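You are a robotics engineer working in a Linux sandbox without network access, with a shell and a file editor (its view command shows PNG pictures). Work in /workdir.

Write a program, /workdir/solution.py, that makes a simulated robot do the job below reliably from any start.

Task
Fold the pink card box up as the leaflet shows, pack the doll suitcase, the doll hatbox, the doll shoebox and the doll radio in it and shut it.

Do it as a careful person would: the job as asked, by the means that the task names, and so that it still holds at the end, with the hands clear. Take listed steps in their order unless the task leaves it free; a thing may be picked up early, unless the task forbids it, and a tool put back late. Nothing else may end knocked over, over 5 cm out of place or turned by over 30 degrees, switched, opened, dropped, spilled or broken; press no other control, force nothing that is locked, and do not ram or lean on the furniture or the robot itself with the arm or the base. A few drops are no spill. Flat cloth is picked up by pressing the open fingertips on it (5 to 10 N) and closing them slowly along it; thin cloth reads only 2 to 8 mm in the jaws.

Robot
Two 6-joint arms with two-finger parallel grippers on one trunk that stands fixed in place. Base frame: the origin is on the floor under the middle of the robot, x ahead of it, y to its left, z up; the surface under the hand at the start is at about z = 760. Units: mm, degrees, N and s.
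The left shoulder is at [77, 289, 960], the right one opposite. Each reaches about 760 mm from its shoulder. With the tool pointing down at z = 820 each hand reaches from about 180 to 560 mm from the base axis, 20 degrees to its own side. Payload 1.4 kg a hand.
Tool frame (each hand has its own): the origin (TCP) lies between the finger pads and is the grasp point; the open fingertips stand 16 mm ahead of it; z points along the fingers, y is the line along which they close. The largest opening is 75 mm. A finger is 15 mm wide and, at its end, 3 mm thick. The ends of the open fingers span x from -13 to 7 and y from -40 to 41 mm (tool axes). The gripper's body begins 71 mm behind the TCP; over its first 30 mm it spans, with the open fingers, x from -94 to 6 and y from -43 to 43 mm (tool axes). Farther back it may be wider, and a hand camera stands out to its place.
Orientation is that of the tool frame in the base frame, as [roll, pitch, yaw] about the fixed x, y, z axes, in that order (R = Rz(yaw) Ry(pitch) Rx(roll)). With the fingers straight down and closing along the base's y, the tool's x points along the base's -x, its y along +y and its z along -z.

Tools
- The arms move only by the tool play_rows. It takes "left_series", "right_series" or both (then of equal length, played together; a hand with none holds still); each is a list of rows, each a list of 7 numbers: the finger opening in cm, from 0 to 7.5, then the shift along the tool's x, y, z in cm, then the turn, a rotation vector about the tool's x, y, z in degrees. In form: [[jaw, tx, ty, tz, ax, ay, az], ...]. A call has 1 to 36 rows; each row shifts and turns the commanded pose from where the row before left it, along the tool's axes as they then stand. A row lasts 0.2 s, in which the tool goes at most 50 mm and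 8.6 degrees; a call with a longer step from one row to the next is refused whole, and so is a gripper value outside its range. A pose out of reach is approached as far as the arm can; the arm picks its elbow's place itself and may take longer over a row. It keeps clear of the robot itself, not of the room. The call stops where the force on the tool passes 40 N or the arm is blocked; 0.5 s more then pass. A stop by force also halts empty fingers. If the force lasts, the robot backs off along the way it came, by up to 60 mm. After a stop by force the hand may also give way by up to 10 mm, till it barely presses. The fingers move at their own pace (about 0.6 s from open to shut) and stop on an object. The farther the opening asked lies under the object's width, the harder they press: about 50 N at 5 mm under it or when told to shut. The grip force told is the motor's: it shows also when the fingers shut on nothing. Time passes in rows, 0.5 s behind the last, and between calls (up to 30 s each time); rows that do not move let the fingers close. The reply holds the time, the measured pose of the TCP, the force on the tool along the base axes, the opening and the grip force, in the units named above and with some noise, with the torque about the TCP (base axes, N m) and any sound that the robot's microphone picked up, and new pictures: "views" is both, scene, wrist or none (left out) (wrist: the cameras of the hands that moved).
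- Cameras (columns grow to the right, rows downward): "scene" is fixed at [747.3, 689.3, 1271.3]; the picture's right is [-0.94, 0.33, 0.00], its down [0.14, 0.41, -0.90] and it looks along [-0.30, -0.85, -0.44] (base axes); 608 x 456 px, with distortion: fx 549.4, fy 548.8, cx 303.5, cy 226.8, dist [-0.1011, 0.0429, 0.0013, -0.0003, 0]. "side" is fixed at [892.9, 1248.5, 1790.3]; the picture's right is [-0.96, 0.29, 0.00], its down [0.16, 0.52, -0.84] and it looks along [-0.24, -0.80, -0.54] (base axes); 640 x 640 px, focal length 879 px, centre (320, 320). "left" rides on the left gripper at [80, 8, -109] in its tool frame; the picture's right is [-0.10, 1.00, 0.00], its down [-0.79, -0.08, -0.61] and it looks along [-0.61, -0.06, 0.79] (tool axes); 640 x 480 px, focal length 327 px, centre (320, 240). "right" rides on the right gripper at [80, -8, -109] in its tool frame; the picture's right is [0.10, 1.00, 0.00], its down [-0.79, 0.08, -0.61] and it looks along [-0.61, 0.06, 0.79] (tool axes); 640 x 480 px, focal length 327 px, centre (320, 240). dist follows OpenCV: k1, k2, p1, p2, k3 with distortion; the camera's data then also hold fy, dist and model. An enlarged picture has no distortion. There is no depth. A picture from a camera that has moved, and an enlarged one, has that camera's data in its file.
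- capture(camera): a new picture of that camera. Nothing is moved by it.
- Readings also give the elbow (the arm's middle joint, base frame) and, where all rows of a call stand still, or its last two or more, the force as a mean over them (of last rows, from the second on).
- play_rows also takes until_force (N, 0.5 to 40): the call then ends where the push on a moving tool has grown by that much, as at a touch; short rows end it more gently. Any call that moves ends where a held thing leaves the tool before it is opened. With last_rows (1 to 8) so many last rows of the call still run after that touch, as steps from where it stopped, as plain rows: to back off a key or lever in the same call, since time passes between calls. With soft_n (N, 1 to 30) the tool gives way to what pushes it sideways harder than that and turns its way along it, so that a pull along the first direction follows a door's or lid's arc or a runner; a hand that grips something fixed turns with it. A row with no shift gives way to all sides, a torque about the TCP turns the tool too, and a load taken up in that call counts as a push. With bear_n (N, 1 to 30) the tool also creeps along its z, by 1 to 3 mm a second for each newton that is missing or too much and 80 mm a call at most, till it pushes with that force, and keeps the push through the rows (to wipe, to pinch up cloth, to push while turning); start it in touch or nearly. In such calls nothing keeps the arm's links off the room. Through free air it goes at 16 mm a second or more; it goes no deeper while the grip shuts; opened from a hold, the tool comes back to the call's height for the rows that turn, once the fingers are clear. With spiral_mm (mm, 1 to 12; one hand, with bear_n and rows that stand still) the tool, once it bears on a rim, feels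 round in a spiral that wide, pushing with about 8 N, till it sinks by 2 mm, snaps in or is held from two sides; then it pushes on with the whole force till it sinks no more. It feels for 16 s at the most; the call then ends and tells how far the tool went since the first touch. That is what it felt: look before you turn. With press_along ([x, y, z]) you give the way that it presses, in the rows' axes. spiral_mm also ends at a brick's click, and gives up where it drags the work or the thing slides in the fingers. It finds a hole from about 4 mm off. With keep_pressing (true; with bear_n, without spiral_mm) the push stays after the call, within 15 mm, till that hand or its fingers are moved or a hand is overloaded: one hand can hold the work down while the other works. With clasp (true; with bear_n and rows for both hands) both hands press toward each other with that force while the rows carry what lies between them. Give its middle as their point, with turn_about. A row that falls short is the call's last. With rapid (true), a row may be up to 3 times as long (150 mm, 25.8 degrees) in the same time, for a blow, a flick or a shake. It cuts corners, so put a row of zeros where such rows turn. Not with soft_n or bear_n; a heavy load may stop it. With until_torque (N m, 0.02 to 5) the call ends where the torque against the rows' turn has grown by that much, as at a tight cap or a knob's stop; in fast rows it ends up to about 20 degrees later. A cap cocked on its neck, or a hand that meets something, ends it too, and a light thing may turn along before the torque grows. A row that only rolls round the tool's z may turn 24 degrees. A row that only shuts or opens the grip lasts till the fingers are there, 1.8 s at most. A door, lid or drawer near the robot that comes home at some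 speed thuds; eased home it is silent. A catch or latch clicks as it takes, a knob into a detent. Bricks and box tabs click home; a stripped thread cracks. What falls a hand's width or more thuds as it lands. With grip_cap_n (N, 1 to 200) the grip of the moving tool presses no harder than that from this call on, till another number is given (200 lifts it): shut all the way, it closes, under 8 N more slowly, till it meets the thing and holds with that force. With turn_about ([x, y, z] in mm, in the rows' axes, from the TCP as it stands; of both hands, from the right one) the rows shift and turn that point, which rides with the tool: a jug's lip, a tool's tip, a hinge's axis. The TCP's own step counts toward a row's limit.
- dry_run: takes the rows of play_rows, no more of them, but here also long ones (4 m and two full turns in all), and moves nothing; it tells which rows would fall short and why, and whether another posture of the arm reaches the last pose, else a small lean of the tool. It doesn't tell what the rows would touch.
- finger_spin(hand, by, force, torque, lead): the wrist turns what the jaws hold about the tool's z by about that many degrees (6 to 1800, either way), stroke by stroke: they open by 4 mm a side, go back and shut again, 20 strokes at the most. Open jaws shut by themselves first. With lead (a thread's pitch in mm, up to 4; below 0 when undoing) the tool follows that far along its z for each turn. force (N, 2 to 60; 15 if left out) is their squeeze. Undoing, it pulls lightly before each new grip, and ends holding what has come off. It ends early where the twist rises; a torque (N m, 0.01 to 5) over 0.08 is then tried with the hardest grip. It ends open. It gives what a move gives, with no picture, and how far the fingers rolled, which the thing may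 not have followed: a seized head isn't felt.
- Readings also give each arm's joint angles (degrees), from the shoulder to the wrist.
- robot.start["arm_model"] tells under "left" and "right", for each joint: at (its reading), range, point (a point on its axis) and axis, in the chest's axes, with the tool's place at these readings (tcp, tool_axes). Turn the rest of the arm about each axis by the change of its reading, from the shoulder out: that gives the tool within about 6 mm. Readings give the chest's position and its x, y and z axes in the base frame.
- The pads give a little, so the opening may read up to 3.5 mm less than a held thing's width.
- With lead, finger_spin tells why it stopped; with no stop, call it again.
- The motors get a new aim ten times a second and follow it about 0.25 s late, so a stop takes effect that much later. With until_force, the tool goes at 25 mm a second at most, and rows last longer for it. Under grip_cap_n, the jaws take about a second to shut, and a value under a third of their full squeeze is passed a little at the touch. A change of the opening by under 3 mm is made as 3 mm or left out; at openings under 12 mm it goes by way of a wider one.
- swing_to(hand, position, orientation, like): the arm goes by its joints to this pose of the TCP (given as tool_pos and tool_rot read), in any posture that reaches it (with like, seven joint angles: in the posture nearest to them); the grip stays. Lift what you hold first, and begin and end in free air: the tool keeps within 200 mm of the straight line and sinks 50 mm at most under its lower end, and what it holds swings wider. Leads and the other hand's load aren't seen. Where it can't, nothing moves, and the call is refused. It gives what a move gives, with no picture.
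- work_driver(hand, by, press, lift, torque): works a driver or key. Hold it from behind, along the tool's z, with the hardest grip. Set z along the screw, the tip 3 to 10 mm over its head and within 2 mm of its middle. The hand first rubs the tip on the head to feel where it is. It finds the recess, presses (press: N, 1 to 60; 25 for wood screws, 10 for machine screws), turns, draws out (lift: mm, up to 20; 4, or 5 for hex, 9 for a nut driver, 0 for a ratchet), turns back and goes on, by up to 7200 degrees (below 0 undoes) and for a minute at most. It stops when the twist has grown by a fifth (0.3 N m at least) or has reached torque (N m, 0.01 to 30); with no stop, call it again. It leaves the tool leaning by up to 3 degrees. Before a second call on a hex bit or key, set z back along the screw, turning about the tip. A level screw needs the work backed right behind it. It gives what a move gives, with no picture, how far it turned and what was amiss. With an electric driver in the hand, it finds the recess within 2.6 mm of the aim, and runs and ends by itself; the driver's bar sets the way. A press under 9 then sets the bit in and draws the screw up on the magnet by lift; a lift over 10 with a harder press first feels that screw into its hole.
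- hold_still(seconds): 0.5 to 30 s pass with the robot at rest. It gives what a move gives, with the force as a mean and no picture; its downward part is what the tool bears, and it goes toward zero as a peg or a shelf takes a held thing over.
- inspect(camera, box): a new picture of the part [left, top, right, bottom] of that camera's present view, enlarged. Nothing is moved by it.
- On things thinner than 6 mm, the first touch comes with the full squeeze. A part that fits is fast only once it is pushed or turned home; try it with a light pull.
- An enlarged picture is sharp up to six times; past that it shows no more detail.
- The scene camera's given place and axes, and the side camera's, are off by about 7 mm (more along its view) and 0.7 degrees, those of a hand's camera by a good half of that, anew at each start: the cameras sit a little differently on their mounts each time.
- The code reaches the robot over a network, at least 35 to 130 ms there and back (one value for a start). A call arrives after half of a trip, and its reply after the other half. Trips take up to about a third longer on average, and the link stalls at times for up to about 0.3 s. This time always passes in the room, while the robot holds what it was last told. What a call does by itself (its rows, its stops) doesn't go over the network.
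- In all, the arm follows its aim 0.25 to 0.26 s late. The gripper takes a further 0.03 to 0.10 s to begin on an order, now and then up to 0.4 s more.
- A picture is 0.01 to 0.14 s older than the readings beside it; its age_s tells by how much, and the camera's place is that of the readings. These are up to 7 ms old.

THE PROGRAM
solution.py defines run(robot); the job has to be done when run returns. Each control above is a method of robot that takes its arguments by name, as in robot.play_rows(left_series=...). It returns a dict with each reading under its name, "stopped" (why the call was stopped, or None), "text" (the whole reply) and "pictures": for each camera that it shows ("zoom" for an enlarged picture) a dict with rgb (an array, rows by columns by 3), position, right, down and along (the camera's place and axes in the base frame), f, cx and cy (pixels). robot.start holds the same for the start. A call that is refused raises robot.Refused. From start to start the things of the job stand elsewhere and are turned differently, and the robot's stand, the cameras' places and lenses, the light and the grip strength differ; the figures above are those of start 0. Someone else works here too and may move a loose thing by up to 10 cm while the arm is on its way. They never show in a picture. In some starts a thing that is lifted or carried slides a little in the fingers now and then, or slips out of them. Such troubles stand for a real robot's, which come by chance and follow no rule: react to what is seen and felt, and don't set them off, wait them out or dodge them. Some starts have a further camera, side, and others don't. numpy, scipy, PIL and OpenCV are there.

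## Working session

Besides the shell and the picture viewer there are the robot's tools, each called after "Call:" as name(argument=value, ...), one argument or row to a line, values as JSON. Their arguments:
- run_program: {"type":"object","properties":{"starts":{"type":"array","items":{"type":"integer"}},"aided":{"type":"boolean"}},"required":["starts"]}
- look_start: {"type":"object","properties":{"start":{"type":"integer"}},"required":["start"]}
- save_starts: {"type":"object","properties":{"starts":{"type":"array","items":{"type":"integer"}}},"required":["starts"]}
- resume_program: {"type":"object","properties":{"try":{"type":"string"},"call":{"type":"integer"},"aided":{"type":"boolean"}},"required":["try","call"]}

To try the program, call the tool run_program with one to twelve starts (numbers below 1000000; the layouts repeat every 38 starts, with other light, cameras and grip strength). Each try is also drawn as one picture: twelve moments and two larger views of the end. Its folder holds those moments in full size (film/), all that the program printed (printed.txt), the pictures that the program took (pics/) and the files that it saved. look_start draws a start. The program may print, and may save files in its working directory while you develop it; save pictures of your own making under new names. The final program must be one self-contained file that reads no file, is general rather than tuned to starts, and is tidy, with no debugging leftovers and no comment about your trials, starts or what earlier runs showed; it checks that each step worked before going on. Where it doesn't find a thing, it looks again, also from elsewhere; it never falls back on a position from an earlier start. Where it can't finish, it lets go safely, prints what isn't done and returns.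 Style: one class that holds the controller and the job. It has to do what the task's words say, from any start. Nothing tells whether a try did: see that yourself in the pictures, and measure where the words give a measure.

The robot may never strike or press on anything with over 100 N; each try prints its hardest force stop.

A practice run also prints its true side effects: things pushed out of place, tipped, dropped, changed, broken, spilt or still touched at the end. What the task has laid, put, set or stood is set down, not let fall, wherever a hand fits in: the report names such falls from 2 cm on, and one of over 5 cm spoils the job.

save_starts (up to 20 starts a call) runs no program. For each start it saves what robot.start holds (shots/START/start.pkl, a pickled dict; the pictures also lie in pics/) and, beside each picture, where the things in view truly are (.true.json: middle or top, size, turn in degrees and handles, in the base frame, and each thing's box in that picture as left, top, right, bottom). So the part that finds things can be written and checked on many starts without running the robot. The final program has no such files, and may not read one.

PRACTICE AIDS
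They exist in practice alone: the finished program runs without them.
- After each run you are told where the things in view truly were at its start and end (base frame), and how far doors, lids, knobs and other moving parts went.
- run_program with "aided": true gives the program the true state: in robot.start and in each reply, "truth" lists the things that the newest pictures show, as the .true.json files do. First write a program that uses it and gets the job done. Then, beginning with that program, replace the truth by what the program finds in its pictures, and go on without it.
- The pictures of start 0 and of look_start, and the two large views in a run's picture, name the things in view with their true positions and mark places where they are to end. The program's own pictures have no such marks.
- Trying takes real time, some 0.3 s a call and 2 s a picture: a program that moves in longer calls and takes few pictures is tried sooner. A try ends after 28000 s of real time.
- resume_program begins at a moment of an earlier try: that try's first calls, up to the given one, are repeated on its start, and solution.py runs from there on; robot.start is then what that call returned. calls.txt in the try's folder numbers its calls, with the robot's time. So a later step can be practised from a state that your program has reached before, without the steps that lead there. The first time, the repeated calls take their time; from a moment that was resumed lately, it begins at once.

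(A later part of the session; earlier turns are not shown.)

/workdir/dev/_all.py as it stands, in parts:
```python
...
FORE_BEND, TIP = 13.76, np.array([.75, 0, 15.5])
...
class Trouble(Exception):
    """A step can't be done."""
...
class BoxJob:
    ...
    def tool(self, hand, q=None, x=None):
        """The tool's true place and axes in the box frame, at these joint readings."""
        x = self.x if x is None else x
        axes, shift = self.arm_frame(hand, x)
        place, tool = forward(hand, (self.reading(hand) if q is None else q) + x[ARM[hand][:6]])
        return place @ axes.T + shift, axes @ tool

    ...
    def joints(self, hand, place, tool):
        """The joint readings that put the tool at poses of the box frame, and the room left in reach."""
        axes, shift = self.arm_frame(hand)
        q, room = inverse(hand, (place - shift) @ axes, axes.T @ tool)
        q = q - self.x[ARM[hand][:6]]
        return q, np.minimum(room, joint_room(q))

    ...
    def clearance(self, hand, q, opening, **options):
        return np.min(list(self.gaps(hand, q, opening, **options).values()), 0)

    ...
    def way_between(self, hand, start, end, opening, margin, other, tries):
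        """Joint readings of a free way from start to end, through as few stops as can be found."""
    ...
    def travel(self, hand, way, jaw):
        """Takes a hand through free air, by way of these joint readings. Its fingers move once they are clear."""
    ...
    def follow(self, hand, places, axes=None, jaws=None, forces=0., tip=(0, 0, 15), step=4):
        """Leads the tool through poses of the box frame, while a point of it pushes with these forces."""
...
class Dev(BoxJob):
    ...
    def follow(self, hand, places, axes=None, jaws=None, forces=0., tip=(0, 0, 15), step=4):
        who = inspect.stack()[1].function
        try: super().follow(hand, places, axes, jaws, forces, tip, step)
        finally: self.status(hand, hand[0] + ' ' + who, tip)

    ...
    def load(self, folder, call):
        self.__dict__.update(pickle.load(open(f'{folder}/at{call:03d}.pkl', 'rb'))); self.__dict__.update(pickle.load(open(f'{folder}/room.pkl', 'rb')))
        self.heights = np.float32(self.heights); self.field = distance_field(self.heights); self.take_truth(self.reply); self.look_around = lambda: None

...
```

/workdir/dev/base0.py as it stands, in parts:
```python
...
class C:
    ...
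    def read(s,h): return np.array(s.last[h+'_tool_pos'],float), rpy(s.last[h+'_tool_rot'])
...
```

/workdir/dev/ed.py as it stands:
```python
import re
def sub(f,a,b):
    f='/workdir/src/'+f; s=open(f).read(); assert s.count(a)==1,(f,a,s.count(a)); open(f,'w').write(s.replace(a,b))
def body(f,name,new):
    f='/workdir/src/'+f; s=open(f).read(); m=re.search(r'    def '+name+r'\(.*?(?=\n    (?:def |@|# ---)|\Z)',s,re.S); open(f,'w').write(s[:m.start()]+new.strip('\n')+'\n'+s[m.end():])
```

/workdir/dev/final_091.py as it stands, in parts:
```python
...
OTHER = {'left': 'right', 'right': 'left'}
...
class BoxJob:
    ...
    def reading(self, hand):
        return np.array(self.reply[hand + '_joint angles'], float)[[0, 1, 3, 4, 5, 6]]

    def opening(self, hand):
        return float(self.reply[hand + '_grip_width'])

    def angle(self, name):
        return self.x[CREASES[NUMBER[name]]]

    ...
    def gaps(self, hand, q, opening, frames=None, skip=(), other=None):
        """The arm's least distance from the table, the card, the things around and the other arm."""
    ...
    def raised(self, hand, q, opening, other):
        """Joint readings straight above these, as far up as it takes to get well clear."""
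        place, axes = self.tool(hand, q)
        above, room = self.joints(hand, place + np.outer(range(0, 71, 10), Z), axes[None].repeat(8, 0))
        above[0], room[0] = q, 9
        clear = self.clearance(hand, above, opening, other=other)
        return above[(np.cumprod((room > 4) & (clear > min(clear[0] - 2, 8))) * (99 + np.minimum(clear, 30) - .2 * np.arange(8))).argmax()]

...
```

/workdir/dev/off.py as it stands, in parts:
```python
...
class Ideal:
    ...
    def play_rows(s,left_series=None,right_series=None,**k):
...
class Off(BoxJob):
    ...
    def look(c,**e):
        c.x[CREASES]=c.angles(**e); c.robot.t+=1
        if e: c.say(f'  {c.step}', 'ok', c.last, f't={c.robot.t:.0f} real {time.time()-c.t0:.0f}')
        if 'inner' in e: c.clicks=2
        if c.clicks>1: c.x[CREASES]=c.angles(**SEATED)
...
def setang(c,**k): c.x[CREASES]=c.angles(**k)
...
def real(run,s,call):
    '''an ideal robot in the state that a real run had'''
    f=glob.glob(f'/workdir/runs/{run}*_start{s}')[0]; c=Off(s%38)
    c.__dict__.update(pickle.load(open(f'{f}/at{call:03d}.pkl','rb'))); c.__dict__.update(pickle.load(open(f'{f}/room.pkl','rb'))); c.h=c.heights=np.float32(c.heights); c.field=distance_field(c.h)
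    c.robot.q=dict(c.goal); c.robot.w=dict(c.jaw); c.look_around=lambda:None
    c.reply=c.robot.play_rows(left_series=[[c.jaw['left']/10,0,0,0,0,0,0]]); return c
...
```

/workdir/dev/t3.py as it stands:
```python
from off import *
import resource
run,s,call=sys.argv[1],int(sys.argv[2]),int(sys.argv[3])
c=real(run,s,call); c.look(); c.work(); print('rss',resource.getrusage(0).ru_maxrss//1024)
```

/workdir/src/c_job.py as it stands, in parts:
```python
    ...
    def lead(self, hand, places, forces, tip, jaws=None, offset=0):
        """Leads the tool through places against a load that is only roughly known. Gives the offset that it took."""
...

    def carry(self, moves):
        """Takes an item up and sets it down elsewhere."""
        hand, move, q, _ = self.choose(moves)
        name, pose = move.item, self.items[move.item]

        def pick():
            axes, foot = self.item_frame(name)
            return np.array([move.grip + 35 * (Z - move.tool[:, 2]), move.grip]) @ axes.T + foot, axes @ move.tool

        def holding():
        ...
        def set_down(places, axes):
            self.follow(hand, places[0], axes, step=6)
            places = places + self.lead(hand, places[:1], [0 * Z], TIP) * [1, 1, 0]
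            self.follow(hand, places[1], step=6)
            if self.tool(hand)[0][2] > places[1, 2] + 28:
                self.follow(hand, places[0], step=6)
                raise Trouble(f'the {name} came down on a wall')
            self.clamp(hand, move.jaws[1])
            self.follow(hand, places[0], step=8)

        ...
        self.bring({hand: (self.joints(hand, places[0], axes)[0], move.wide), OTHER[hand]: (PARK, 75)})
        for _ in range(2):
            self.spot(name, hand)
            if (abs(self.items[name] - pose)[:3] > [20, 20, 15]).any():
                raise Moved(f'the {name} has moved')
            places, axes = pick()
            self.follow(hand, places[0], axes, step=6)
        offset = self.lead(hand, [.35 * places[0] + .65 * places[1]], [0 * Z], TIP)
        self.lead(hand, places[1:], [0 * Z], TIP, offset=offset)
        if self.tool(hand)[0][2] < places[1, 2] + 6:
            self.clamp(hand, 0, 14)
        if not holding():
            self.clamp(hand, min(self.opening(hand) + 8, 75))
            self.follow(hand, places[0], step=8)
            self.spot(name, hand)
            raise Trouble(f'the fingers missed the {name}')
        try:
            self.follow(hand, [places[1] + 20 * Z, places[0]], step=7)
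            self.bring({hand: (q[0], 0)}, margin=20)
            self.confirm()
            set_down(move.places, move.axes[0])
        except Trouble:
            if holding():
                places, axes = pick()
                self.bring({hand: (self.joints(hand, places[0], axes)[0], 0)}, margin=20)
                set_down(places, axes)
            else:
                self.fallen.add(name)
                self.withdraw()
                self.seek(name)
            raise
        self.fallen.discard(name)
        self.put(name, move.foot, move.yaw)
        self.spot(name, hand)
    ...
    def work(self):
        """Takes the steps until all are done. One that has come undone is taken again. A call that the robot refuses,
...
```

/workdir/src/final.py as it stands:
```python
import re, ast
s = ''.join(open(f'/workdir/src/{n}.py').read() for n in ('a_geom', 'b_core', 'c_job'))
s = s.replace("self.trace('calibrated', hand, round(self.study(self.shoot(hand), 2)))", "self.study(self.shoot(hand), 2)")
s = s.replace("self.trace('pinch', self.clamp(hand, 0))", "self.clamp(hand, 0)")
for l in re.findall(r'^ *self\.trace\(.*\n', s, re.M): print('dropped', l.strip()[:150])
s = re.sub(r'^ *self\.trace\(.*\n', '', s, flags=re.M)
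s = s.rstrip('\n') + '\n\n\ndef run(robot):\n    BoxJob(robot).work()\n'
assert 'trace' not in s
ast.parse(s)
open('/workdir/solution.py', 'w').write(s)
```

View /workdir/m1.png

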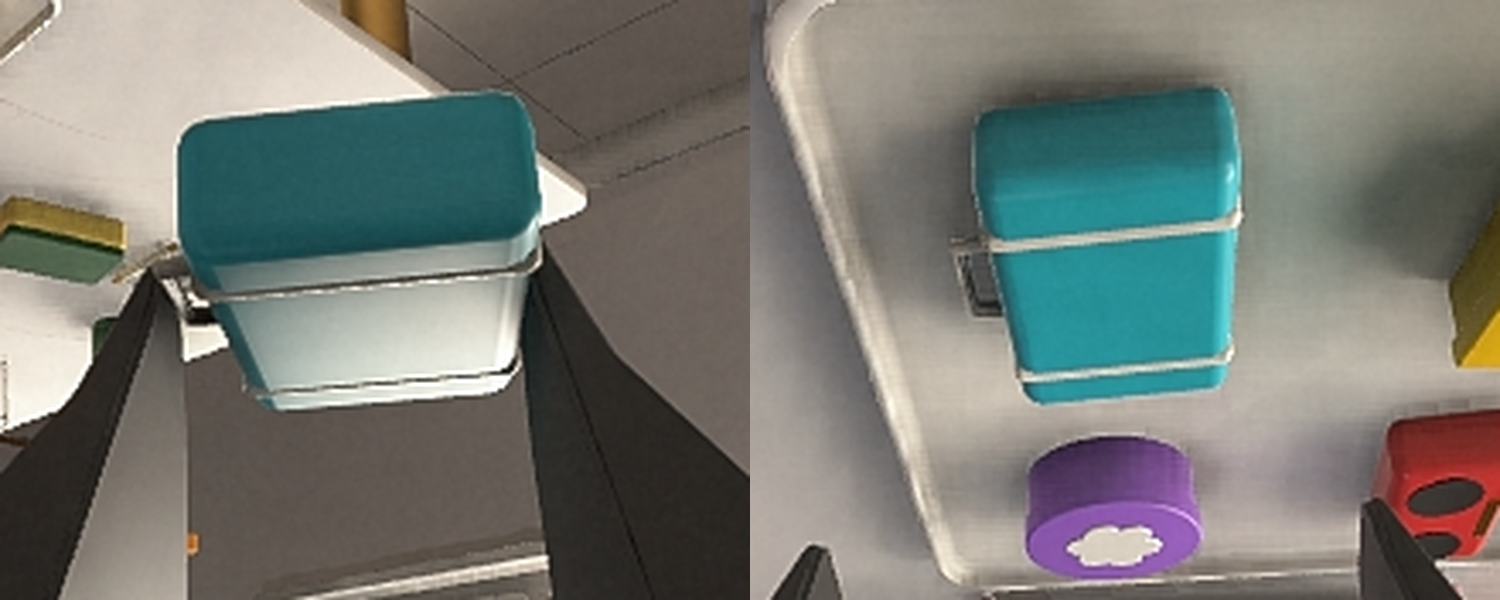

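```bash
cd /workdir; cat > solution.py <<'EOF'
import numpy as np
from scipy.spatial.transform import Rotation as R
def run(robot):
    r = robot.start
    A = R.from_euler('xyz', r['left_tool_rot'], degrees=True).as_matrix()
    step = A.T @ np.array([1.0, -2.4, -1.0])
    for k in range(4):
        r = robot.play_rows(left_series=[[0, *map(float, step), 0, 0, 0]] * 4, views='wrist')
        t = [t for t in r.get('truth', []) if 'suitcase' in t['name']]
        print(r['t'], r['stopped'], r['left_tool_pos'], r['left_grip_width'], r['left_finger_force'], t and (t[0]['centre'], t[0]['tilt']))
EOF
```

```text
(no output)
```

Call:
resume_program(
  try="091_start402",
  call=958,
  aided=true,
)

```text
start 402: the program ran to its end; ended at 1193 s after 4 calls; force stops 0; side effects: doll suitcase is still touched; picture: runs/093_start402/film.png
truly, at the start (base frame, mm): pink card box middle [421.0, -183.0, 761.0], turned -120.0 degrees; doll suitcase middle [630.0, 100.0, 773.0], turned -37.0 degrees; pink card box inside top [422.0, -184.0, 763.0], turned -120.0 degrees; doll hatbox middle [702.0, 43.0, 773.0], turned -41.0 degrees; doll shoebox middle [686.0, 165.0, 773.0], turned -48.0 degrees; doll radio middle [755.0, 105.0, 772.0], turned -35.0 degrees; pink card box wall top middle [314.0, -121.0, 761.0], turned to -0.0 degrees (shut 90.0, open 0.0); pink card box front wall middle [338.0, -135.0, 761.0], turned to -0.0 degrees (shut 90.0, open 0.0); pink card box inner wall middle [291.0, -108.0, 761.0], turned to 0.0 degrees (shut 90.0, open 0.0); pink card box right front ear middle [276.0, -239.0, 761.0], turned to -0.0 degrees (shut 90.0, open 0.0); pink card box right side middle [361.0, -287.0, 761.0], turned to 0.0 degrees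 (shut 90.0, open 0.0); pink card box left front ear middle [397.0, -30.0, 761.0], turned to -0.0 degrees (shut 90.0, open 0.0); pink card box left side middle [481.0, -78.0, 761.0], turned to 0.0 degrees (shut 90.0, open 0.0); pink card box back wall middle [504.0, -231.0, 761.0], turned to -0.0 degrees (shut 90.0, open 0.0); pink card box right back ear middle [443.0, -335.0, 761.0], turned to 0.0 degrees (shut 90.0, open 0.0); pink card box left back ear middle [564.0, -126.0, 761.0], turned to 0.0 degrees (shut 90.0, open 0.0)
truly, at the end (base frame, mm): pink card box middle [400.0, -108.0, 761.0], turned -153.0 degrees; doll suitcase middle [451.0, -37.0, 948.0], turned 10.0 degrees; pink card box inside top [401.0, -109.0, 763.0], turned -153.0 degrees; doll hatbox middle [702.0, 43.0, 773.0], turned -41.0 degrees; doll shoebox middle [686.0, 165.0, 773.0], turned -48.0 degrees; doll radio middle [755.0, 105.0, 772.0], turned -35.0 degrees; pink card box wall top middle [369.0, -46.0, 810.0], turned to 79.9 degrees (shut 90.0, open 0.0); pink card box left side middle [486.0, -65.0, 786.0], turned to 91.6 degrees (shut 90.0, open 0.0); pink card box inner wall middle [371.0, -50.0, 787.0], turned to 99.1 degrees (shut 90.0, open 0.0); pink card box front wall middle [368.0, -43.0, 786.0], turned to 89.5 degrees (shut 90.0, open 0.0); pink card box left back ear middle [492.0, -137.0, 785.0], turned to 91.6 degrees (shut 90.0, open 0.0); pink card box left lid wing middle [553.0, -211.0, 840.0], turned to 93.9 degrees (shut 90.0, open 0.0); pink card box back wall middle [441.0, -190.0, 775.0], turned to 32.7 degrees (shut 90.0, open 0.0); pink card box right side middle [314.0, -150.0, 786.0], turned to 91.6 degrees (shut 90.0, open 0.0); pink card box right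 back ear middle [368.0, -197.0, 785.0], turned to 95.0 degrees (shut 90.0, open 0.0); pink card box lid middle [475.0, -258.0, 823.0], turned to -0.2 degrees (shut 90.0, open 0.0)
truly, parts that move: pink card box wall top turns from 90 (shut) to 0 (open) degrees: -0 at the start, -0 to 79.9 on the way, 79.9 at the end; pink card box front wall turns from 90 (shut) to 0 (open) degrees: -0 at the start, -0 to 89.5 on the way, 89.5 at the end; pink card box inner wall turns from 90 (shut) to 0 (open) degrees: 0 at the start, 0 to 99.1 on the way, 99.1 at the end; pink card box right front ear turns from 90 (shut) to 0 (open) degrees: -0 at the start, -0 to -0 on the way, -0 at the end; pink card box right side turns from 90 (shut) to 0 (open) degrees: 0 at the start, 0 to 91.6 on the way, 91.6 at the end; pink card box left front ear turns from 90 (shut) to 0 (open) degrees: -0 at the start, -0 to -0 on the way, -0 at the end; pink card box left side turns from 90 (shut) to 0 (open) degrees: 0 at the start, 0 to 91.6 on the way, 91.6 at the end; pink card box back wall turns from 90 (shut) to 0 (open) degrees: -0 at the start, -0 to 32.7 on the way, 32.7 at the end
1188.8 None [324.0, 242.8, 1087.0] 46.6 9.4 ([325.0, 246.0, 1068.0], 3)
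1190.2 None [363.3, 149.6, 1043.4] 46.6 9.1 ([365.0, 155.0, 1024.0], 4)
1191.6 None [406.4, 52.6, 1006.4] 46.6 8.8 ([410.0, 59.0, 986.0], 4)
1193.0 None [446.4, -44.1, 969.5] 46.6 9.1 ([451.0, -37.0, 948.0], 4)
```

```bash
cd /workdir; cp dev/final_091.py solution.py
```

```text
(no output)
```

```bash
cd /workdir/dev; cat lib.py | head -20; cat > t7.py <<'EOF'
from off import *
import re
class Done(Exception): pass
def test(run,s):
    f=glob.glob(f'/workdir/runs/{run}*_start{s}')[0]
    m=re.search(r"ADVANCE call (\d+) \['suitcase'",open(f+'/log.txt').read())
    if not m: return
    c=real(run,s,int(m[1])); c.verbose=False; c.look(); out=[]; cur=[]
    op=c.play
    def play(hand,goals,*a):
        st=[x.function for x in inspect.stack()[:5]]
        if 'travel' in st and c.robot.held[hand]: cur.append(np.r_[c.tool(hand)[0][None],c.tool(hand,np.array(goals))[0]])
        return op(hand,goals,*a)
    c.play=play
    oc=c.carry
    def carry(moves):
        cur.clear(); t=time.time(); oc(moves); p=np.concatenate(cur); a,b=p[0,:2],p[-1,:2]
        u=np.clip((p[:,:2]-a)@(b-a)/((b-a)@(b-a)),0,1); stray=np.linalg.norm(p[:,:2]-a-u[:,None]*(b-a),axis=1).max()
        out.append(f'{moves[0].item[:4]} n{len(cur)} z{p[:,2].max():.0f} s{stray:.0f} L{np.linalg.norm(np.diff(p,axis=0),axis=1).sum():.0f}')
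        if len(out)==4: raise Done
    c.carry=carry
    try: c.work()
    except Done: pass
    print(run,s,' | '.join(out),[l for l in c.log if 'TROUBLE' in l][:2],flush=True)
for a in sys.argv[1:]:
    r,s=a.split(':'); test(r,int(s))
EOF
(timeout 550 python t7.py 090:266 090:269 090:280 090:282 090:283 090:284 089:237 089:239 089:240 > /tmp/a.txt 2>&1 &  timeout 550 python t7.py 090:286 090:294 090:299 090:301 090:278 089:243 089:248 089:249 089:250 089:261 > /tmp/b.txt 2>&1; wait); cat /tmp/a.txt /tmp/b.txt | cut -c1-220
```

```text
import sys,types,numpy as np,pickle,cv2,os
from util import start,truth,montage,loadpic,glob
src=''.join(open('/workdir/src/'+f).read() for f in ('a_geom.py','b_core.py','c_job.py','d_dev.py') if os.path.exists('/workdir/src/'+f))
if open("/workdir/dev/_all.py").read()!=src: open("/workdir/dev/_all.py","w").write(src)
from _all import *
def fake(s):
    d=start(s); d['truth']=list(truth(s).values())
    return Dev(types.SimpleNamespace(start=d,Refused=KeyError))
090 266 suit n2 z358 s419 L1169 | hatb n2 z358 s429 L1170 | shoe n2 z358 s339 L1016 | radi n2 z358 s375 L1117 []
090 269 suit n1 z122 s11 L203 | hatb n1 z410 s97 L943 | shoe n1 z163 s9 L339 | radi n1 z397 s59 L761 []
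090 280 suit n1 z415 s154 L1144 | hatb n1 z306 s77 L720 | shoe n2 z363 s352 L1233 | radi n2 z368 s379 L1367 []
090 282 suit n1 z122 s33 L377 | hatb n1 z128 s47 L377 | shoe n1 z195 s19 L486 | radi n1 z162 s32 L364 []
too many troubles
not done: wingL, suitcase, hatbox, shoebox, radio, lid
090 283  ["  TROUBLE ['wingL'] the box has no place where the arms reach it", "  TROUBLE ['wingL'] the box has no place where the arms reach it"]
090 284 suit n2 z363 s395 L1140 | hatb n1 z185 s28 L473 | shoe n1 z178 s46 L399 | radi n2 z363 s192 L906 []
089 237 suit n2 z372 s303 L987 | hatb n2 z372 s275 L975 | shoe n1 z182 s52 L475 | radi n1 z444 s59 L765 []
089 239 suit n1 z146 s9 L321 | hatb n2 z357 s189 L1024 | shoe n1 z116 s38 L317 | radi n1 z111 s44 L344 []
090 286 suit n2 z360 s262 L972 | hatb n1 z121 s22 L283 | shoe n2 z360 s176 L968 | radi n1 z111 s25 L278 []
090 294 suit n2 z355 s318 L1039 | hatb n1 z410 s126 L926 | shoe n1 z244 s53 L439 | radi n2 z355 s377 L1168 []
090 299 suit n2 z365 s257 L1006 | hatb n2 z365 s298 L984 | shoe n2 z365 s319 L1068 | radi n2 z365 s351 L1048 []
090 301 suit n2 z366 s403 L1171 | hatb n1 z204 s62 L433 | shoe n1 z144 s20 L320 | radi n1 z207 s82 L437 []
090 278 suit n1 z110 s33 L443 | hatb n2 z368 s337 L1026 | radi n2 z368 s401 L1148 | shoe n1 z114 s21 L322 []
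089 243 suit n2 z358 s363 L1105 | hatb n2 z358 s359 L1074 | radi n2 z358 s396 L1092 | shoe n2 z358 s397 L1138 []
089 249 suit n1 z119 s42 L333 | hatb n1 z120 s20 L257 | shoe n1 z263 s133 L582 | radi n1 z124 s11 L296 []
089 250 suit n2 z361 s382 L1097 | shoe n1 z107 s23 L381 | hatb n1 z229 s39 L384 | radi n2 z361 s399 L1163 []
```

```bash
cd /workdir/dev; cmp final_091.py ../solution.py && echo final in place; cat > t8.py <<'EOF'
from off import *
import re
class Done(Exception): pass
states=[]
def test(run,s):
    f=glob.glob(f'/workdir/runs/{run}*_start{s}')[0]
    m=re.search(r"ADVANCE call (\d+) \['suitcase'",open(f+'/log.txt').read())
    c=real(run,s,int(m[1])); c.verbose=False; c.look(); n=[0]
    for w in ('wingL','wingR'): setang(c,**{w:max(c.angle(w),88)})
    ob=c.bring
    def bring(ends,margin=10):
        if margin==20:
            (hand,(end,_)),=ends.items(); op=c.opening(hand); other=(c.reading(OTHER[hand]),c.opening(OTHER[hand]))
            states.append(dict(run=run,s=s,call=int(m[1]),hand=hand,end=end,x=c.x.copy(),items=dict(c.items),reply=dict(c.reply),jaw=dict(c.jaw),goal=dict(c.goal)))
            up,down=(c.raised(hand,q,op,other) for q in (c.reading(hand),end))
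            q=np.linspace(up,down,21); g=c.gaps(hand,q,op,other=other)
            print(s,hand[0],'z',c.tool(hand,q)[0][::5,2].round(),'dq',(down-up).round(),{k:(round(float(v.min())),int(v.argmin())) for k,v in g.items() if v.min()<31},flush=True)
            n[0]+=1
            if n[0]==4: raise Done
        return ob(ends,margin)
    c.bring=bring
    try: c.work()
    except Done: pass
for a in sys.argv[2:]:
    r,s=a.split(':'); test(r,int(s))
pickle.dump(states,open(sys.argv[1],'wb'))
EOF
(timeout 550 python t8.py /tmp/ca.pkl 090:266 090:269 090:280 090:282 090:283 090:284 089:237 089:239  > /tmp/a.txt 2>&1 &  timeout 550 python t8.py /tmp/cb.pkl 090:286 090:294 090:299 090:301 090:278 089:243 089:249 089:250 > /tmp/b.txt 2>&1; wait); head -22 /tmp/a.txt | cut -c1-200; wc -l /tmp/a.txt /tmp/b.txt
```

```text
final in place
266 l z [96. 93. 93. 94. 97.] dq [ 21.  -7.  12.  -6. -37. -79.] {'sideL': (21, 9)}
266 l z [ 88.  93.  97. 101. 103.] dq [ 26. -16.  26. -10.  -2.  -3.] {}
266 l z [ 96.  98. 100. 102. 104.] dq [24. -1.  0. -0.  6. 27.] {'front': (29, 9), 'top': (27, 10), 'inner': (28, 10), 'sideL': (29, 9), 'earL': (30, 9)}
266 l z [88. 86. 85. 87. 92.] dq [ 27. -15.  28. -25. -41. -75.] {'sideL': (20, 12), 'rearL': (30, 20)}
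269 r z [ 93. 103. 112. 118. 122.] dq [-17. -24.  33.  -2.  -9. -36.] {}
269 l z [ 94. 102. 109. 116. 122.] dq [ 37.  11. -28.  17.  -5. -42.] {'room': (28, 18)}
269 r z [ 98. 106. 113. 114. 106.] dq [ -24.  -35.   55.  -10.  -23. -158.] {'room': (31, 3)}
269 r z [ 89. 102. 110. 110. 102.] dq [-23. -47.  71. -17.  26.  43.] {}
280 l z [ 94.  96.  99. 101. 102.] dq [ 54.  -0.  -3.  -6. -12. -82.] {'top': (31, 20), 'lid': (-2, 9), 'flap': (-4, 8), 'wingL': (-3, 12), 'room': (29, 19)}
280 l z [ 94.  96.  99. 101. 102.] dq [ 36.   1.  -5.   4. -22. -94.] {'lid': (-2, 10), 'flap': (-3, 10), 'wingL': (-3, 8)}
280 l z [90. 92. 92. 92. 92.] dq [ 53.  12. -24.  10.   5.  10.] {'front': (26, 20), 'top': (22, 20), 'inner': (21, 20), 'lid': (-2, 10), 'flap': (-4, 9), 'sideR': (29, 20), 'earR': (24, 20), 'rearR':
280 l z [ 92.  95.  97. 100. 102.] dq [ 38.   1.  -5.   3.  -6. -13.] {'lid': (-2, 8), 'flap': (-4, 6), 'wingR': (25, 18), 'wingL': (23, 6), 'room': (27, 17)}
282 l z [ 93. 101. 109. 116. 122.] dq [ 37.  17. -39.  19. -10. -31.] {'room': (25, 17)}
282 r z [ 87. 114. 127. 124. 103.] dq [-28. -63.  86. -21. -16. -20.] {}
282 l z [ 88.  94. 104. 116. 132.] dq [ 48. -11.  13. -28.  29.  65.] {'room': (24, 1)}
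282 r z [ 91. 121. 144. 158. 162.] dq [-28. -47.  59. -12. -17. -31.] {}
283 r z [ 93. 107. 115. 114. 103.] dq [-12. -47.  73. -26.  -0.  -1.] {'wingL': (22, 18), 'room': (30, 2)}
283 l z [ 93.  95.  98. 100. 102.] dq [  35.   -6.    8.   -2.  -38. -129.] {'front': (29, 15), 'top': (27, 16), 'inner': (28, 16)}
283 r z [ 98. 109. 116. 116. 106.] dq [  -5.  -47.   74.  -12.    1. -111.] {'room': (30, 0)}
283 r z [ 90. 123. 142. 146. 133.] dq [-21. -60.  80. -16.  -4. -10.] {}
284 l z [ 89.  93.  97. 100. 102.] dq [ 33. -14.  22.  -8.  -3.  -4.] {'sideL': (30, 14)}
284 l z [ 94. 104. 114. 124. 133.] dq [ 41.   2. -13.   3. -20. -79.] {'room': (29, 15)}
  32 /tmp/a.txt
  32 /tmp/b.txt
  64 total
```

```bash
cd /workdir/dev; cat > p3.py <<'EOF'
from ed import *
sub('c_job.py', '''    def carry(self, moves):
''', '''    def ferry(self, hand, end):
        """Takes a hand with an item to its joint readings by the shortest of many ways, so that the item stays low and over the table."""
        def length(way):
            return np.linalg.norm(np.diff(self.tool(hand, np.array([up, *way]))[0], axis=0), axis=1).sum()

        opening, other = self.opening(hand), (self.reading(OTHER[hand]), self.opening(OTHER[hand]))
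        up, down = (self.raised(hand, q, opening, other) for q in (self.reading(hand), end))
        for margin in (26, 20, 14):
            ways = [way for _ in range(30) if (way := self.way_between(hand, up, down, opening, margin, other, 20))]
            if ways:
                return self.travel(hand, [up, *min(ways, key=length), end], 0)
        raise Trouble('the item finds no free way')

    def carry(self, moves):
''')
sub('c_job.py', "            self.bring({hand: (q[0], 0)}, margin=20)\n", "            self.ferry(hand, q[0])\n")
sub('c_job.py', "                self.bring({hand: (self.joints(hand, places[0], axes)[0], 0)}, margin=20)\n", "                self.ferry(hand, self.joints(hand, places[0], axes)[0])\n")
EOF
python p3.py; cat > t9.py <<'EOF'
from off import *
out=[]
for st in pickle.load(open(sys.argv[1],'rb')):
    c=real(st['run'],st['s'],st['call']); c.x,c.items,c.reply,c.jaw,c.goal=st['x'],st['items'],st['reply'],st['jaw'],st['goal']; hand=st['hand']; cur=[]
    c.play=lambda hand,goals,*a: cur.append(np.array(goals)); c.aim_anew=lambda h:None
    t=time.time()
    try: c.ferry(hand,st['end'])
    except Trouble as e: out.append(f"{st['s']} NONE"); continue
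    q=cur[0]; p=c.tool(hand,q)[0]; a,b=p[0,:2],p[-1,:2]
    u=np.clip((p[:,:2]-a)@(b-a)/((b-a)@(b-a)),0,1); stray=np.linalg.norm(p[:,:2]-a-u[:,None]*(b-a),axis=1).max()
    out.append(f"{st['s']} z{p[:,2].max():.0f} s{stray:.0f} c{c.clearance(hand,q[3:-3],c.opening(hand)).min():.0f} {time.time()-t:.0f}s")
print(' | '.join(out))
EOF
(timeout 550 python t9.py /tmp/ca.pkl > /tmp/a.txt 2>&1 & sleep 2; timeout 550 python t9.py /tmp/cb.pkl > /tmp/b.txt 2>&1; wait); cat /tmp/a.txt /tmp/b.txt | cut -c1-1500
```

```text
266 z113 s8 c34 0s | 266 z103 s19 c31 0s | 266 z104 s9 c27 0s | 266 z111 s29 c26 1s | 269 z122 s11 c33 0s | 269 z122 s23 c25 0s | 269 z114 s3 c31 0s | 269 z111 s36 c33 0s | 280 z206 s65 c29 1s | 280 z207 s47 c31 2s | 280 z235 s50 c23 2s | 280 z265 s24 c26 1s | 282 z160 s26 c27 2s | 282 z128 s47 c35 0s | 282 z187 s32 c32 1s | 282 z162 s32 c28 0s | 283 z157 s17 c30 1s | 283 z102 s5 c27 0s | 283 z117 s6 c33 0s | 283 z147 s33 c33 0s | 284 z102 s26 c30 0s | 284 z133 s27 c28 0s | 284 z109 s17 c31 1s | 284 z116 s15 c33 1s | 237 z117 s9 c28 0s | 237 z102 s14 c27 0s | 237 z117 s38 c30 0s | 237 z102 s14 c28 0s | 239 z146 s9 c34 0s | 239 z156 s71 c20 3s | 239 z116 s38 c35 0s | 239 z121 s49 c27 3s
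286 z102 s16 c30 0s | 286 z121 s22 c35 0s | 286 z110 s13 c29 1s | 286 z111 s25 c33 0s | 294 z102 s12 c28 0s | 294 z137 s44 c27 1s | 294 z119 s1 c26 1s | 294 z119 s11 c31 0s | 299 z113 s1 c30 1s | 299 z101 s12 c28 0s | 299 z102 s29 c29 0s | 299 z102 s26 c27 0s | 301 z113 s14 c31 0s | 301 z133 s6 c34 0s | 301 z110 s4 c31 0s | 301 z108 s21 c29 0s | 278 z121 s22 c25 0s | 278 z115 s9 c33 0s | 278 z112 s4 c25 0s | 278 z114 s21 c26 0s | 243 z113 s14 c33 0s | 243 z102 s16 c28 0s | 243 z103 s26 c33 0s | 243 z112 s16 c32 1s | 249 z119 s42 c33 0s | 249 z120 s20 c32 0s | 249 z144 s23 c34 2s | 249 z124 s11 c35 0s | 250 z110 s13 c31 0s | 250 z111 s12 c27 0s | 250 z142 s9 c28 1s | 250 z113 s15 c29 0s
```

```bash
cd /workdir; python - <<'EOF'
import glob,re
z=[]
for f in sorted(glob.glob('runs/089_*/log.txt')+glob.glob('runs/090_*/log.txt')):
    L=open(f).read().split('\n')
    for i,l in enumerate(L):
        if ' carry tip' in l and 'miss' in L[i-1]:
            z.append(round(-float(L[i-1].strip(' ]').split()[-1]),1))
z.sort(); print(len(z),z)
EOF
grep -B22 "fingers missed" runs/090_start299/log.txt | cut -c1-150 | grep -v miss\ ; grep -B20 "fingers missed the shoebox" runs/089_*/log.txt | cut -d- -f2- | cut -c1-150| grep -v miss\ | tail -16; grep -n "^TIP\|^GIVE\|^STIFFNESS\|^LOOSE" -A1 src/a_geom.py | cut -c1-200
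```

```text
78 [-9.2, -3.5, -2.8, -2.7, -2.5, -2.4, -2.4, -2.4, -2.3, -2.1, -2.0, -2.0, -1.7, -1.7, -1.5, -1.3, -1.3, -1.2, -1.1, -1.1, -1.1, -1.0, -1.0, -1.0, -0.8, -0.8, -0.8, -0.8, -0.7, -0.6, -0.4, -0.4, -0.2, -0.1, -0.1, -0.1, -0.1, -0.1, 0.0, 0.0, 0.0, 0.1, 0.1, 0.2, 0.2, 0.2, 0.3, 0.4, 0.5, 0.5, 0.5, 0.5, 0.5, 0.6, 0.6, 0.8, 0.9, 0.9, 0.9, 1.0, 1.0, 1.1, 1.2, 1.3, 1.3, 1.3, 1.3, 1.3, 1.3, 1.5, 1.6, 1.7, 1.7, 1.7, 2.1, 2.1, 2.1, 7.5]
988 l carry tip [-190.8 -158.2   77.2] err [ 0.5 -1.3 -2.6] F [-0.5  0.7 -0.6] w 43.2  t=1353/1700
   look 57 n4 q41  off [ 2.2 -2.8  0.8] 
998 l set_down tip [-53.1 -19.4  75.1] err [-1.4  0.1 -2.4] F [-1.3  2.4 -1.1] w 43.2  t=1370/1718
1000 l lead tip [-52.2 -21.2  75.4] err [ 0.  -1.2 -1.5] F [ 0.2 -0.4  0.5] w 43.2  t=1370/1719
1002 l set_down tip [-51.7 -19.6  10.4] err [ 0.1 -1.1  0.9] F [-0.5  1.2  0. ] w 43.2  t=1374/1722
1005 l set_down tip [-51.7 -20.7  74.1] err [-0.  -2.2 -3.4] F [ 0.2  1.4 -0.5] w 56.2  t=1377/1724
   item hatbox True [392.5 -63.9 727.3   3.5] off [6.5 0.1] -76 z 772.0 tilt 0
ADVANCE call 1006 ['shoebox', 'radio']
      STEP shoebox
   chose left q [ 49.2  57.5  63.1  40.8  76.5 -32.7] lean 22 at [-43.1  26.6  25.1] hold None 0s
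   item shoebox True [584. 179.  69.   4.] off [7. 4.] 0 z 773.0 tilt 0
1013 l carry tip [-302.  -194.1   82.6] err [-1.1 -0.5  3.5] F [ 4.3 -3.4 -0.4] w 75.0  t=1385/1731
   item shoebox True [584. 179.  70.   4.] off [7. 4.] 1 z 773.0 tilt 0
1016 l carry tip [-300.6 -193.3   82.1] err [0.1 0.2 2.9] F [ 2.4 -2.1 -0.4] w 75.0  t=1386/1732
1018 l lead tip [-306.6 -190.5   35. ] err [ 0.7 -1.2  0.5] F [ 3.1 -2.4  0. ] w 75.0  t=1390/1734
1020 l lead tip [-312.4 -186.    12.4] err [-0.8 -0.2  2. ] F [ 3.1 -2.3  0.2] w 75.0  t=1393/1736
1024 l carry tip [-299.7 -194.3   75.5] err [ 1.  -0.8 -3.6] F [ 1.6 -0.2 -1.8] w 8.1  t=1402/1740
   item shoebox True [553. 181.  69.   4.] off [6. 3.] 0 z 773.0 tilt 0
   item shoebox True [553. 181.  69.   4.] off [6. 3.] 0 z 773.0 tilt 0
TROUBLE the fingers missed the shoebox
      STEP shoebox
   chose left q [ 54.   69.4  43.9  36.1  64.  -46.7] lean 39 at [ 48.4 -22.7  28.1] hold None 0s
   item shoebox True [671.3  80.4  36.    4. ] off [8.3 4.4] 1 z 773.0 tilt 0
   item shoebox True [671.3  80.4  35.    4. ] off [8.3 4.4] 0 z 773.0 tilt 0
1257 l carry tip [ 90.5 388.5  83.2] err [2.4 2.  4.2] F [-5.  -1.8 -0.5] w 74.9  t=1750/4118
   item shoebox True [670.3  80.4  35.    4. ] off [7.3 4.4] 0 z 773.0 tilt 0
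1260 l carry tip [ 88.3 388.   77.9] err [ 0.8  2.1 -1.2] F [-4.5 -2.6 -0.5] w 74.9  t=1752/4121
1262 l lead tip [100.9 387.   41.2] err [-0.7  2.4  3.4] F [-4.2 -1.2  1. ] w 74.9  t=1756/4125
1264 l lead tip [103.1 386.   40.4] err [1.  3.5 5.2] F [-5.5 -0.7  0.2] w 74.9  t=1757/4126
1266 l lead tip [103.2 384.   39.9] err [2.3 2.6 6.8] F [ 2.4  1.8 -0.3] w 74.9  t=1758/4127
1268 l lead tip [108.2 384.3  15.1] err [0.8 3.3 5.3] F [0.2 1.1 1.5] w 74.9  t=1760/4130
1272 l carry tip [ 85.  388.6  71.5] err [-2.5  2.7 -7.6] F [ 5.7  2.4 -1.5] w 7.9  t=1770/4141
   item shoebox False [670.3  80.4  35.    4. ] off [ 57.3 -57.6] 2 z 773.0 tilt 0
   item shoebox True [622.3 146.4  33.    4. ] off [9.3 8.4] 0 z 773.0 tilt 0
   item shoebox True [622.3 146.4  33.    4. ] off [9.3 8.4] 0 z 773.0 tilt 0
runs/089_start240/log.txt:TROUBLE the fingers missed the shoebox
81:STIFFNESS = np.array([80, 80, 80, 10, 10, 10.])  # N m for a radian
82:GIVE = 195  # how far the tool may be sent beyond what it touches before the arm counts as blocked
83-MOUNT = {hand: (np.array([[-.0976 * s, .9952, 0], [-.787, -.0772 * s, -.6122], [-.6093, -.0597 * s, .7907]]).T,
--
193:LOOSE = np.r_[np.clip(.06 * (15.5 - hand_balls(0)[:, 2]), 0, 8), [8] * 13]
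194-
--
247:TIPPING = {'front': (((-22, -92), (22, -83)), ('sideL', 'sideR')),
248-           'sideL': (((-116, -30), (-107, 30)), ('sideR',)), 'sideR': (((107, -30), (116, 30)), ('sideL',)),
```

```bash
cd /workdir/dev; cat > p4.py <<'EOF'
from ed import *
sub('c_job.py', "for margin in (26, 20, 14):", "for margin in (31, 24, 16):")
sub('c_job.py', '''        self.lead(hand, places[1:], [0 * Z], TIP, offset=offset)
        if self.tool(hand)[0][2] < places[1, 2] + 6:
''', '''        offset = self.lead(hand, places[1:], [0 * Z], TIP, offset=offset)
        if self.tool(hand)[0][2] < places[1, 2] + 6:
            self.follow(hand, places[1] + offset - 4 * Z)
''')
sub('c_job.py', '''            self.follow(hand, places[1], step=6)
            if self.tool''', '''            self.follow(hand, places[1] - 3 * Z, step=6)
            if self.tool''')
sub('c_job.py', '''        """Takes an item up and sets it down elsewhere."""''', '''        """Takes an item up, with the fingertips down at its foot, and sets it down elsewhere."""''')
EOF
python p4.py; python -c "import lib"; (timeout 550 python t9.py /tmp/ca.pkl > /tmp/a.txt 2>&1 & timeout 550 python t9.py /tmp/cb.pkl > /tmp/b.txt 2>&1; wait); cat /tmp/a.txt /tmp/b.txt | cut -c1-1500; grep -n "margin=" ../src/*.py | grep -v "^../src/e" | cut -c1-160; sed -n '/def carry/,/making room/p' ../src/c_job.py
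```

```text
266 z113 s8 c34 1s | 266 z103 s19 c31 0s | 266 z122 s8 c33 0s | 266 z131 s16 c34 1s | 269 z122 s11 c33 0s | 269 z207 s38 c26 2s | 269 z122 s2 c33 1s | 269 z111 s36 c33 0s | 280 z249 s83 c28 2s | 280 z210 s22 c33 2s | 280 z233 s23 c25 2s | 280 z251 s57 c26 2s | 282 z122 s33 c25 3s | 282 z128 s47 c35 0s | 282 z211 s31 c28 2s | 282 z162 s32 c28 0s | 283 z117 s21 c34 2s | 283 z134 s13 c31 1s | 283 z153 s26 c35 1s | 283 z161 s14 c33 0s | 284 z116 s15 c34 0s | 284 z252 s51 c28 2s | 284 z129 s21 c34 1s | 284 z116 s15 c33 1s | 237 z150 s17 c31 1s | 237 z119 s7 c32 0s | 237 z143 s39 c33 1s | 237 z126 s22 c29 1s | 239 z146 s9 c34 0s | 239 z120 s17 c20 4s | 239 z116 s38 c35 0s | 239 z122 s38 c28 5s
286 z119 s8 c32 0s | 286 z121 s22 c35 0s | 286 z121 s23 c33 1s | 286 z111 s25 c33 0s | 294 z120 s11 c33 0s | 294 z186 s49 c23 3s | 294 z116 s17 c24 4s | 294 z134 s29 c31 1s | 299 z116 s25 c33 1s | 299 z121 s7 c33 0s | 299 z119 s15 c32 0s | 299 z120 s14 c30 0s | 301 z132 s25 c31 0s | 301 z134 s15 c35 1s | 301 z110 s4 c31 0s | 301 z112 s13 c34 1s | 278 z110 s33 c26 3s | 278 z115 s9 c33 0s | 278 z172 s23 c27 1s | 278 z145 s28 c30 3s | 243 z113 s14 c33 0s | 243 z115 s5 c34 0s | 243 z103 s26 c33 0s | 243 z133 s10 c33 1s | 249 z119 s42 c33 0s | 249 z120 s20 c32 0s | 249 z164 s36 c35 3s | 249 z124 s11 c35 0s | 250 z121 s21 c30 0s | 250 z271 s53 c27 2s | 250 z211 s39 c32 2s | 250 z120 s14 c32 1s
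../src/b_core.py:703:            self.bring({hand: (q[best], 75)}, margin=25)
../src/c_job.py:144:    def bring(self, ends, margin=10):
    def carry(self, moves):
        """Takes an item up, with the fingertips down at its foot, and sets it down elsewhere."""
        hand, move, q, _ = self.choose(moves)
        name, pose = move.item, self.items[move.item]

        def pick():
            axes, foot = self.item_frame(name)
            return np.array([move.grip + 35 * (Z - move.tool[:, 2]), move.grip]) @ axes.T + foot, axes @ move.tool

        def holding():
            return abs(self.opening(hand) - move.width) < 9

        def set_down(places, axes):
            self.follow(hand, places[0], axes, step=6)
            places = places + self.lead(hand, places[:1], [0 * Z], TIP) * [1, 1, 0]
            self.follow(hand, places[1] - 3 * Z, step=6)
            if self.tool(hand)[0][2] > places[1, 2] + 28:
                self.follow(hand, places[0], step=6)
                raise Trouble(f'the {name} came down on a wall')
            self.clamp(hand, move.jaws[1])
            self.follow(hand, places[0], step=8)

        self.unpin()
        places, axes = pick()
        self.bring({hand: (self.joints(hand, places[0], axes)[0], move.wide), OTHER[hand]: (PARK, 75)})
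        for _ in range(2):
            self.spot(name, hand)
            if (abs(self.items[name] - pose)[:3] > [20, 20, 15]).any():
                raise Moved(f'the {name} has moved')
            places, axes = pick()
            self.follow(hand, places[0], axes, step=6)
        offset = self.lead(hand, [.35 * places[0] + .65 * places[1]], [0 * Z], TIP)
        offset = self.lead(hand, places[1:], [0 * Z], TIP, offset=offset)
        if self.tool(hand)[0][2] < places[1, 2] + 6:
            self.follow(hand, places[1] + offset - 4 * Z)
            self.clamp(hand, 0, 14)
        if not holding():
            self.clamp(hand, min(self.opening(hand) + 8, 75))
            self.follow(hand, places[0], step=8)
            self.spot(name, hand)
            raise Trouble(f'the fingers missed the {name}')
        try:
            self.follow(hand, [places[1] + 20 * Z, places[0]], step=7)
            self.ferry(hand, q[0])
            self.confirm()
            set_down(move.places, move.axes[0])
        except Trouble:
            if holding():
                places, axes = pick()
                self.ferry(hand, self.joints(hand, places[0], axes)[0])
                set_down(places, axes)
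            else:
                self.fallen.add(name)
                self.withdraw()
                self.seek(name)
            raise
        self.fallen.discard(name)
        self.put(name, move.foot, move.yaw)
        self.spot(name, hand)

    # ------------------------------------------------------------ making room
```

```bash
cd /workdir/dev; timeout 500 python t3.py 090 299 $(grep -m1 -o "ADVANCE call [0-9]* \['suitcase'" ../runs/090_start299/log.txt | awk '{print $3}') 2>&1 | tail -12 | cut -c1-160; cd ../src; python final.py >/dev/null; cp ../solution.py ../dev/final_094.py; diff ../dev/final_091.py ../solution.py | wc -l
```

```text
  carried suitcase left t=51 real 1
  carried hatbox left t=85 real 2
  carried shoebox left t=114 real 3
  carried radio left t=142 real 4
  slide from [351.  -98.8 559. ] to [ 365.3 -136.5  739. ] tilt 7 in 18 real 7
  lid ok left t=238 real 9
  lid ok left t=248 real 9
the box is folded, packed and shut
rss 240
36
```

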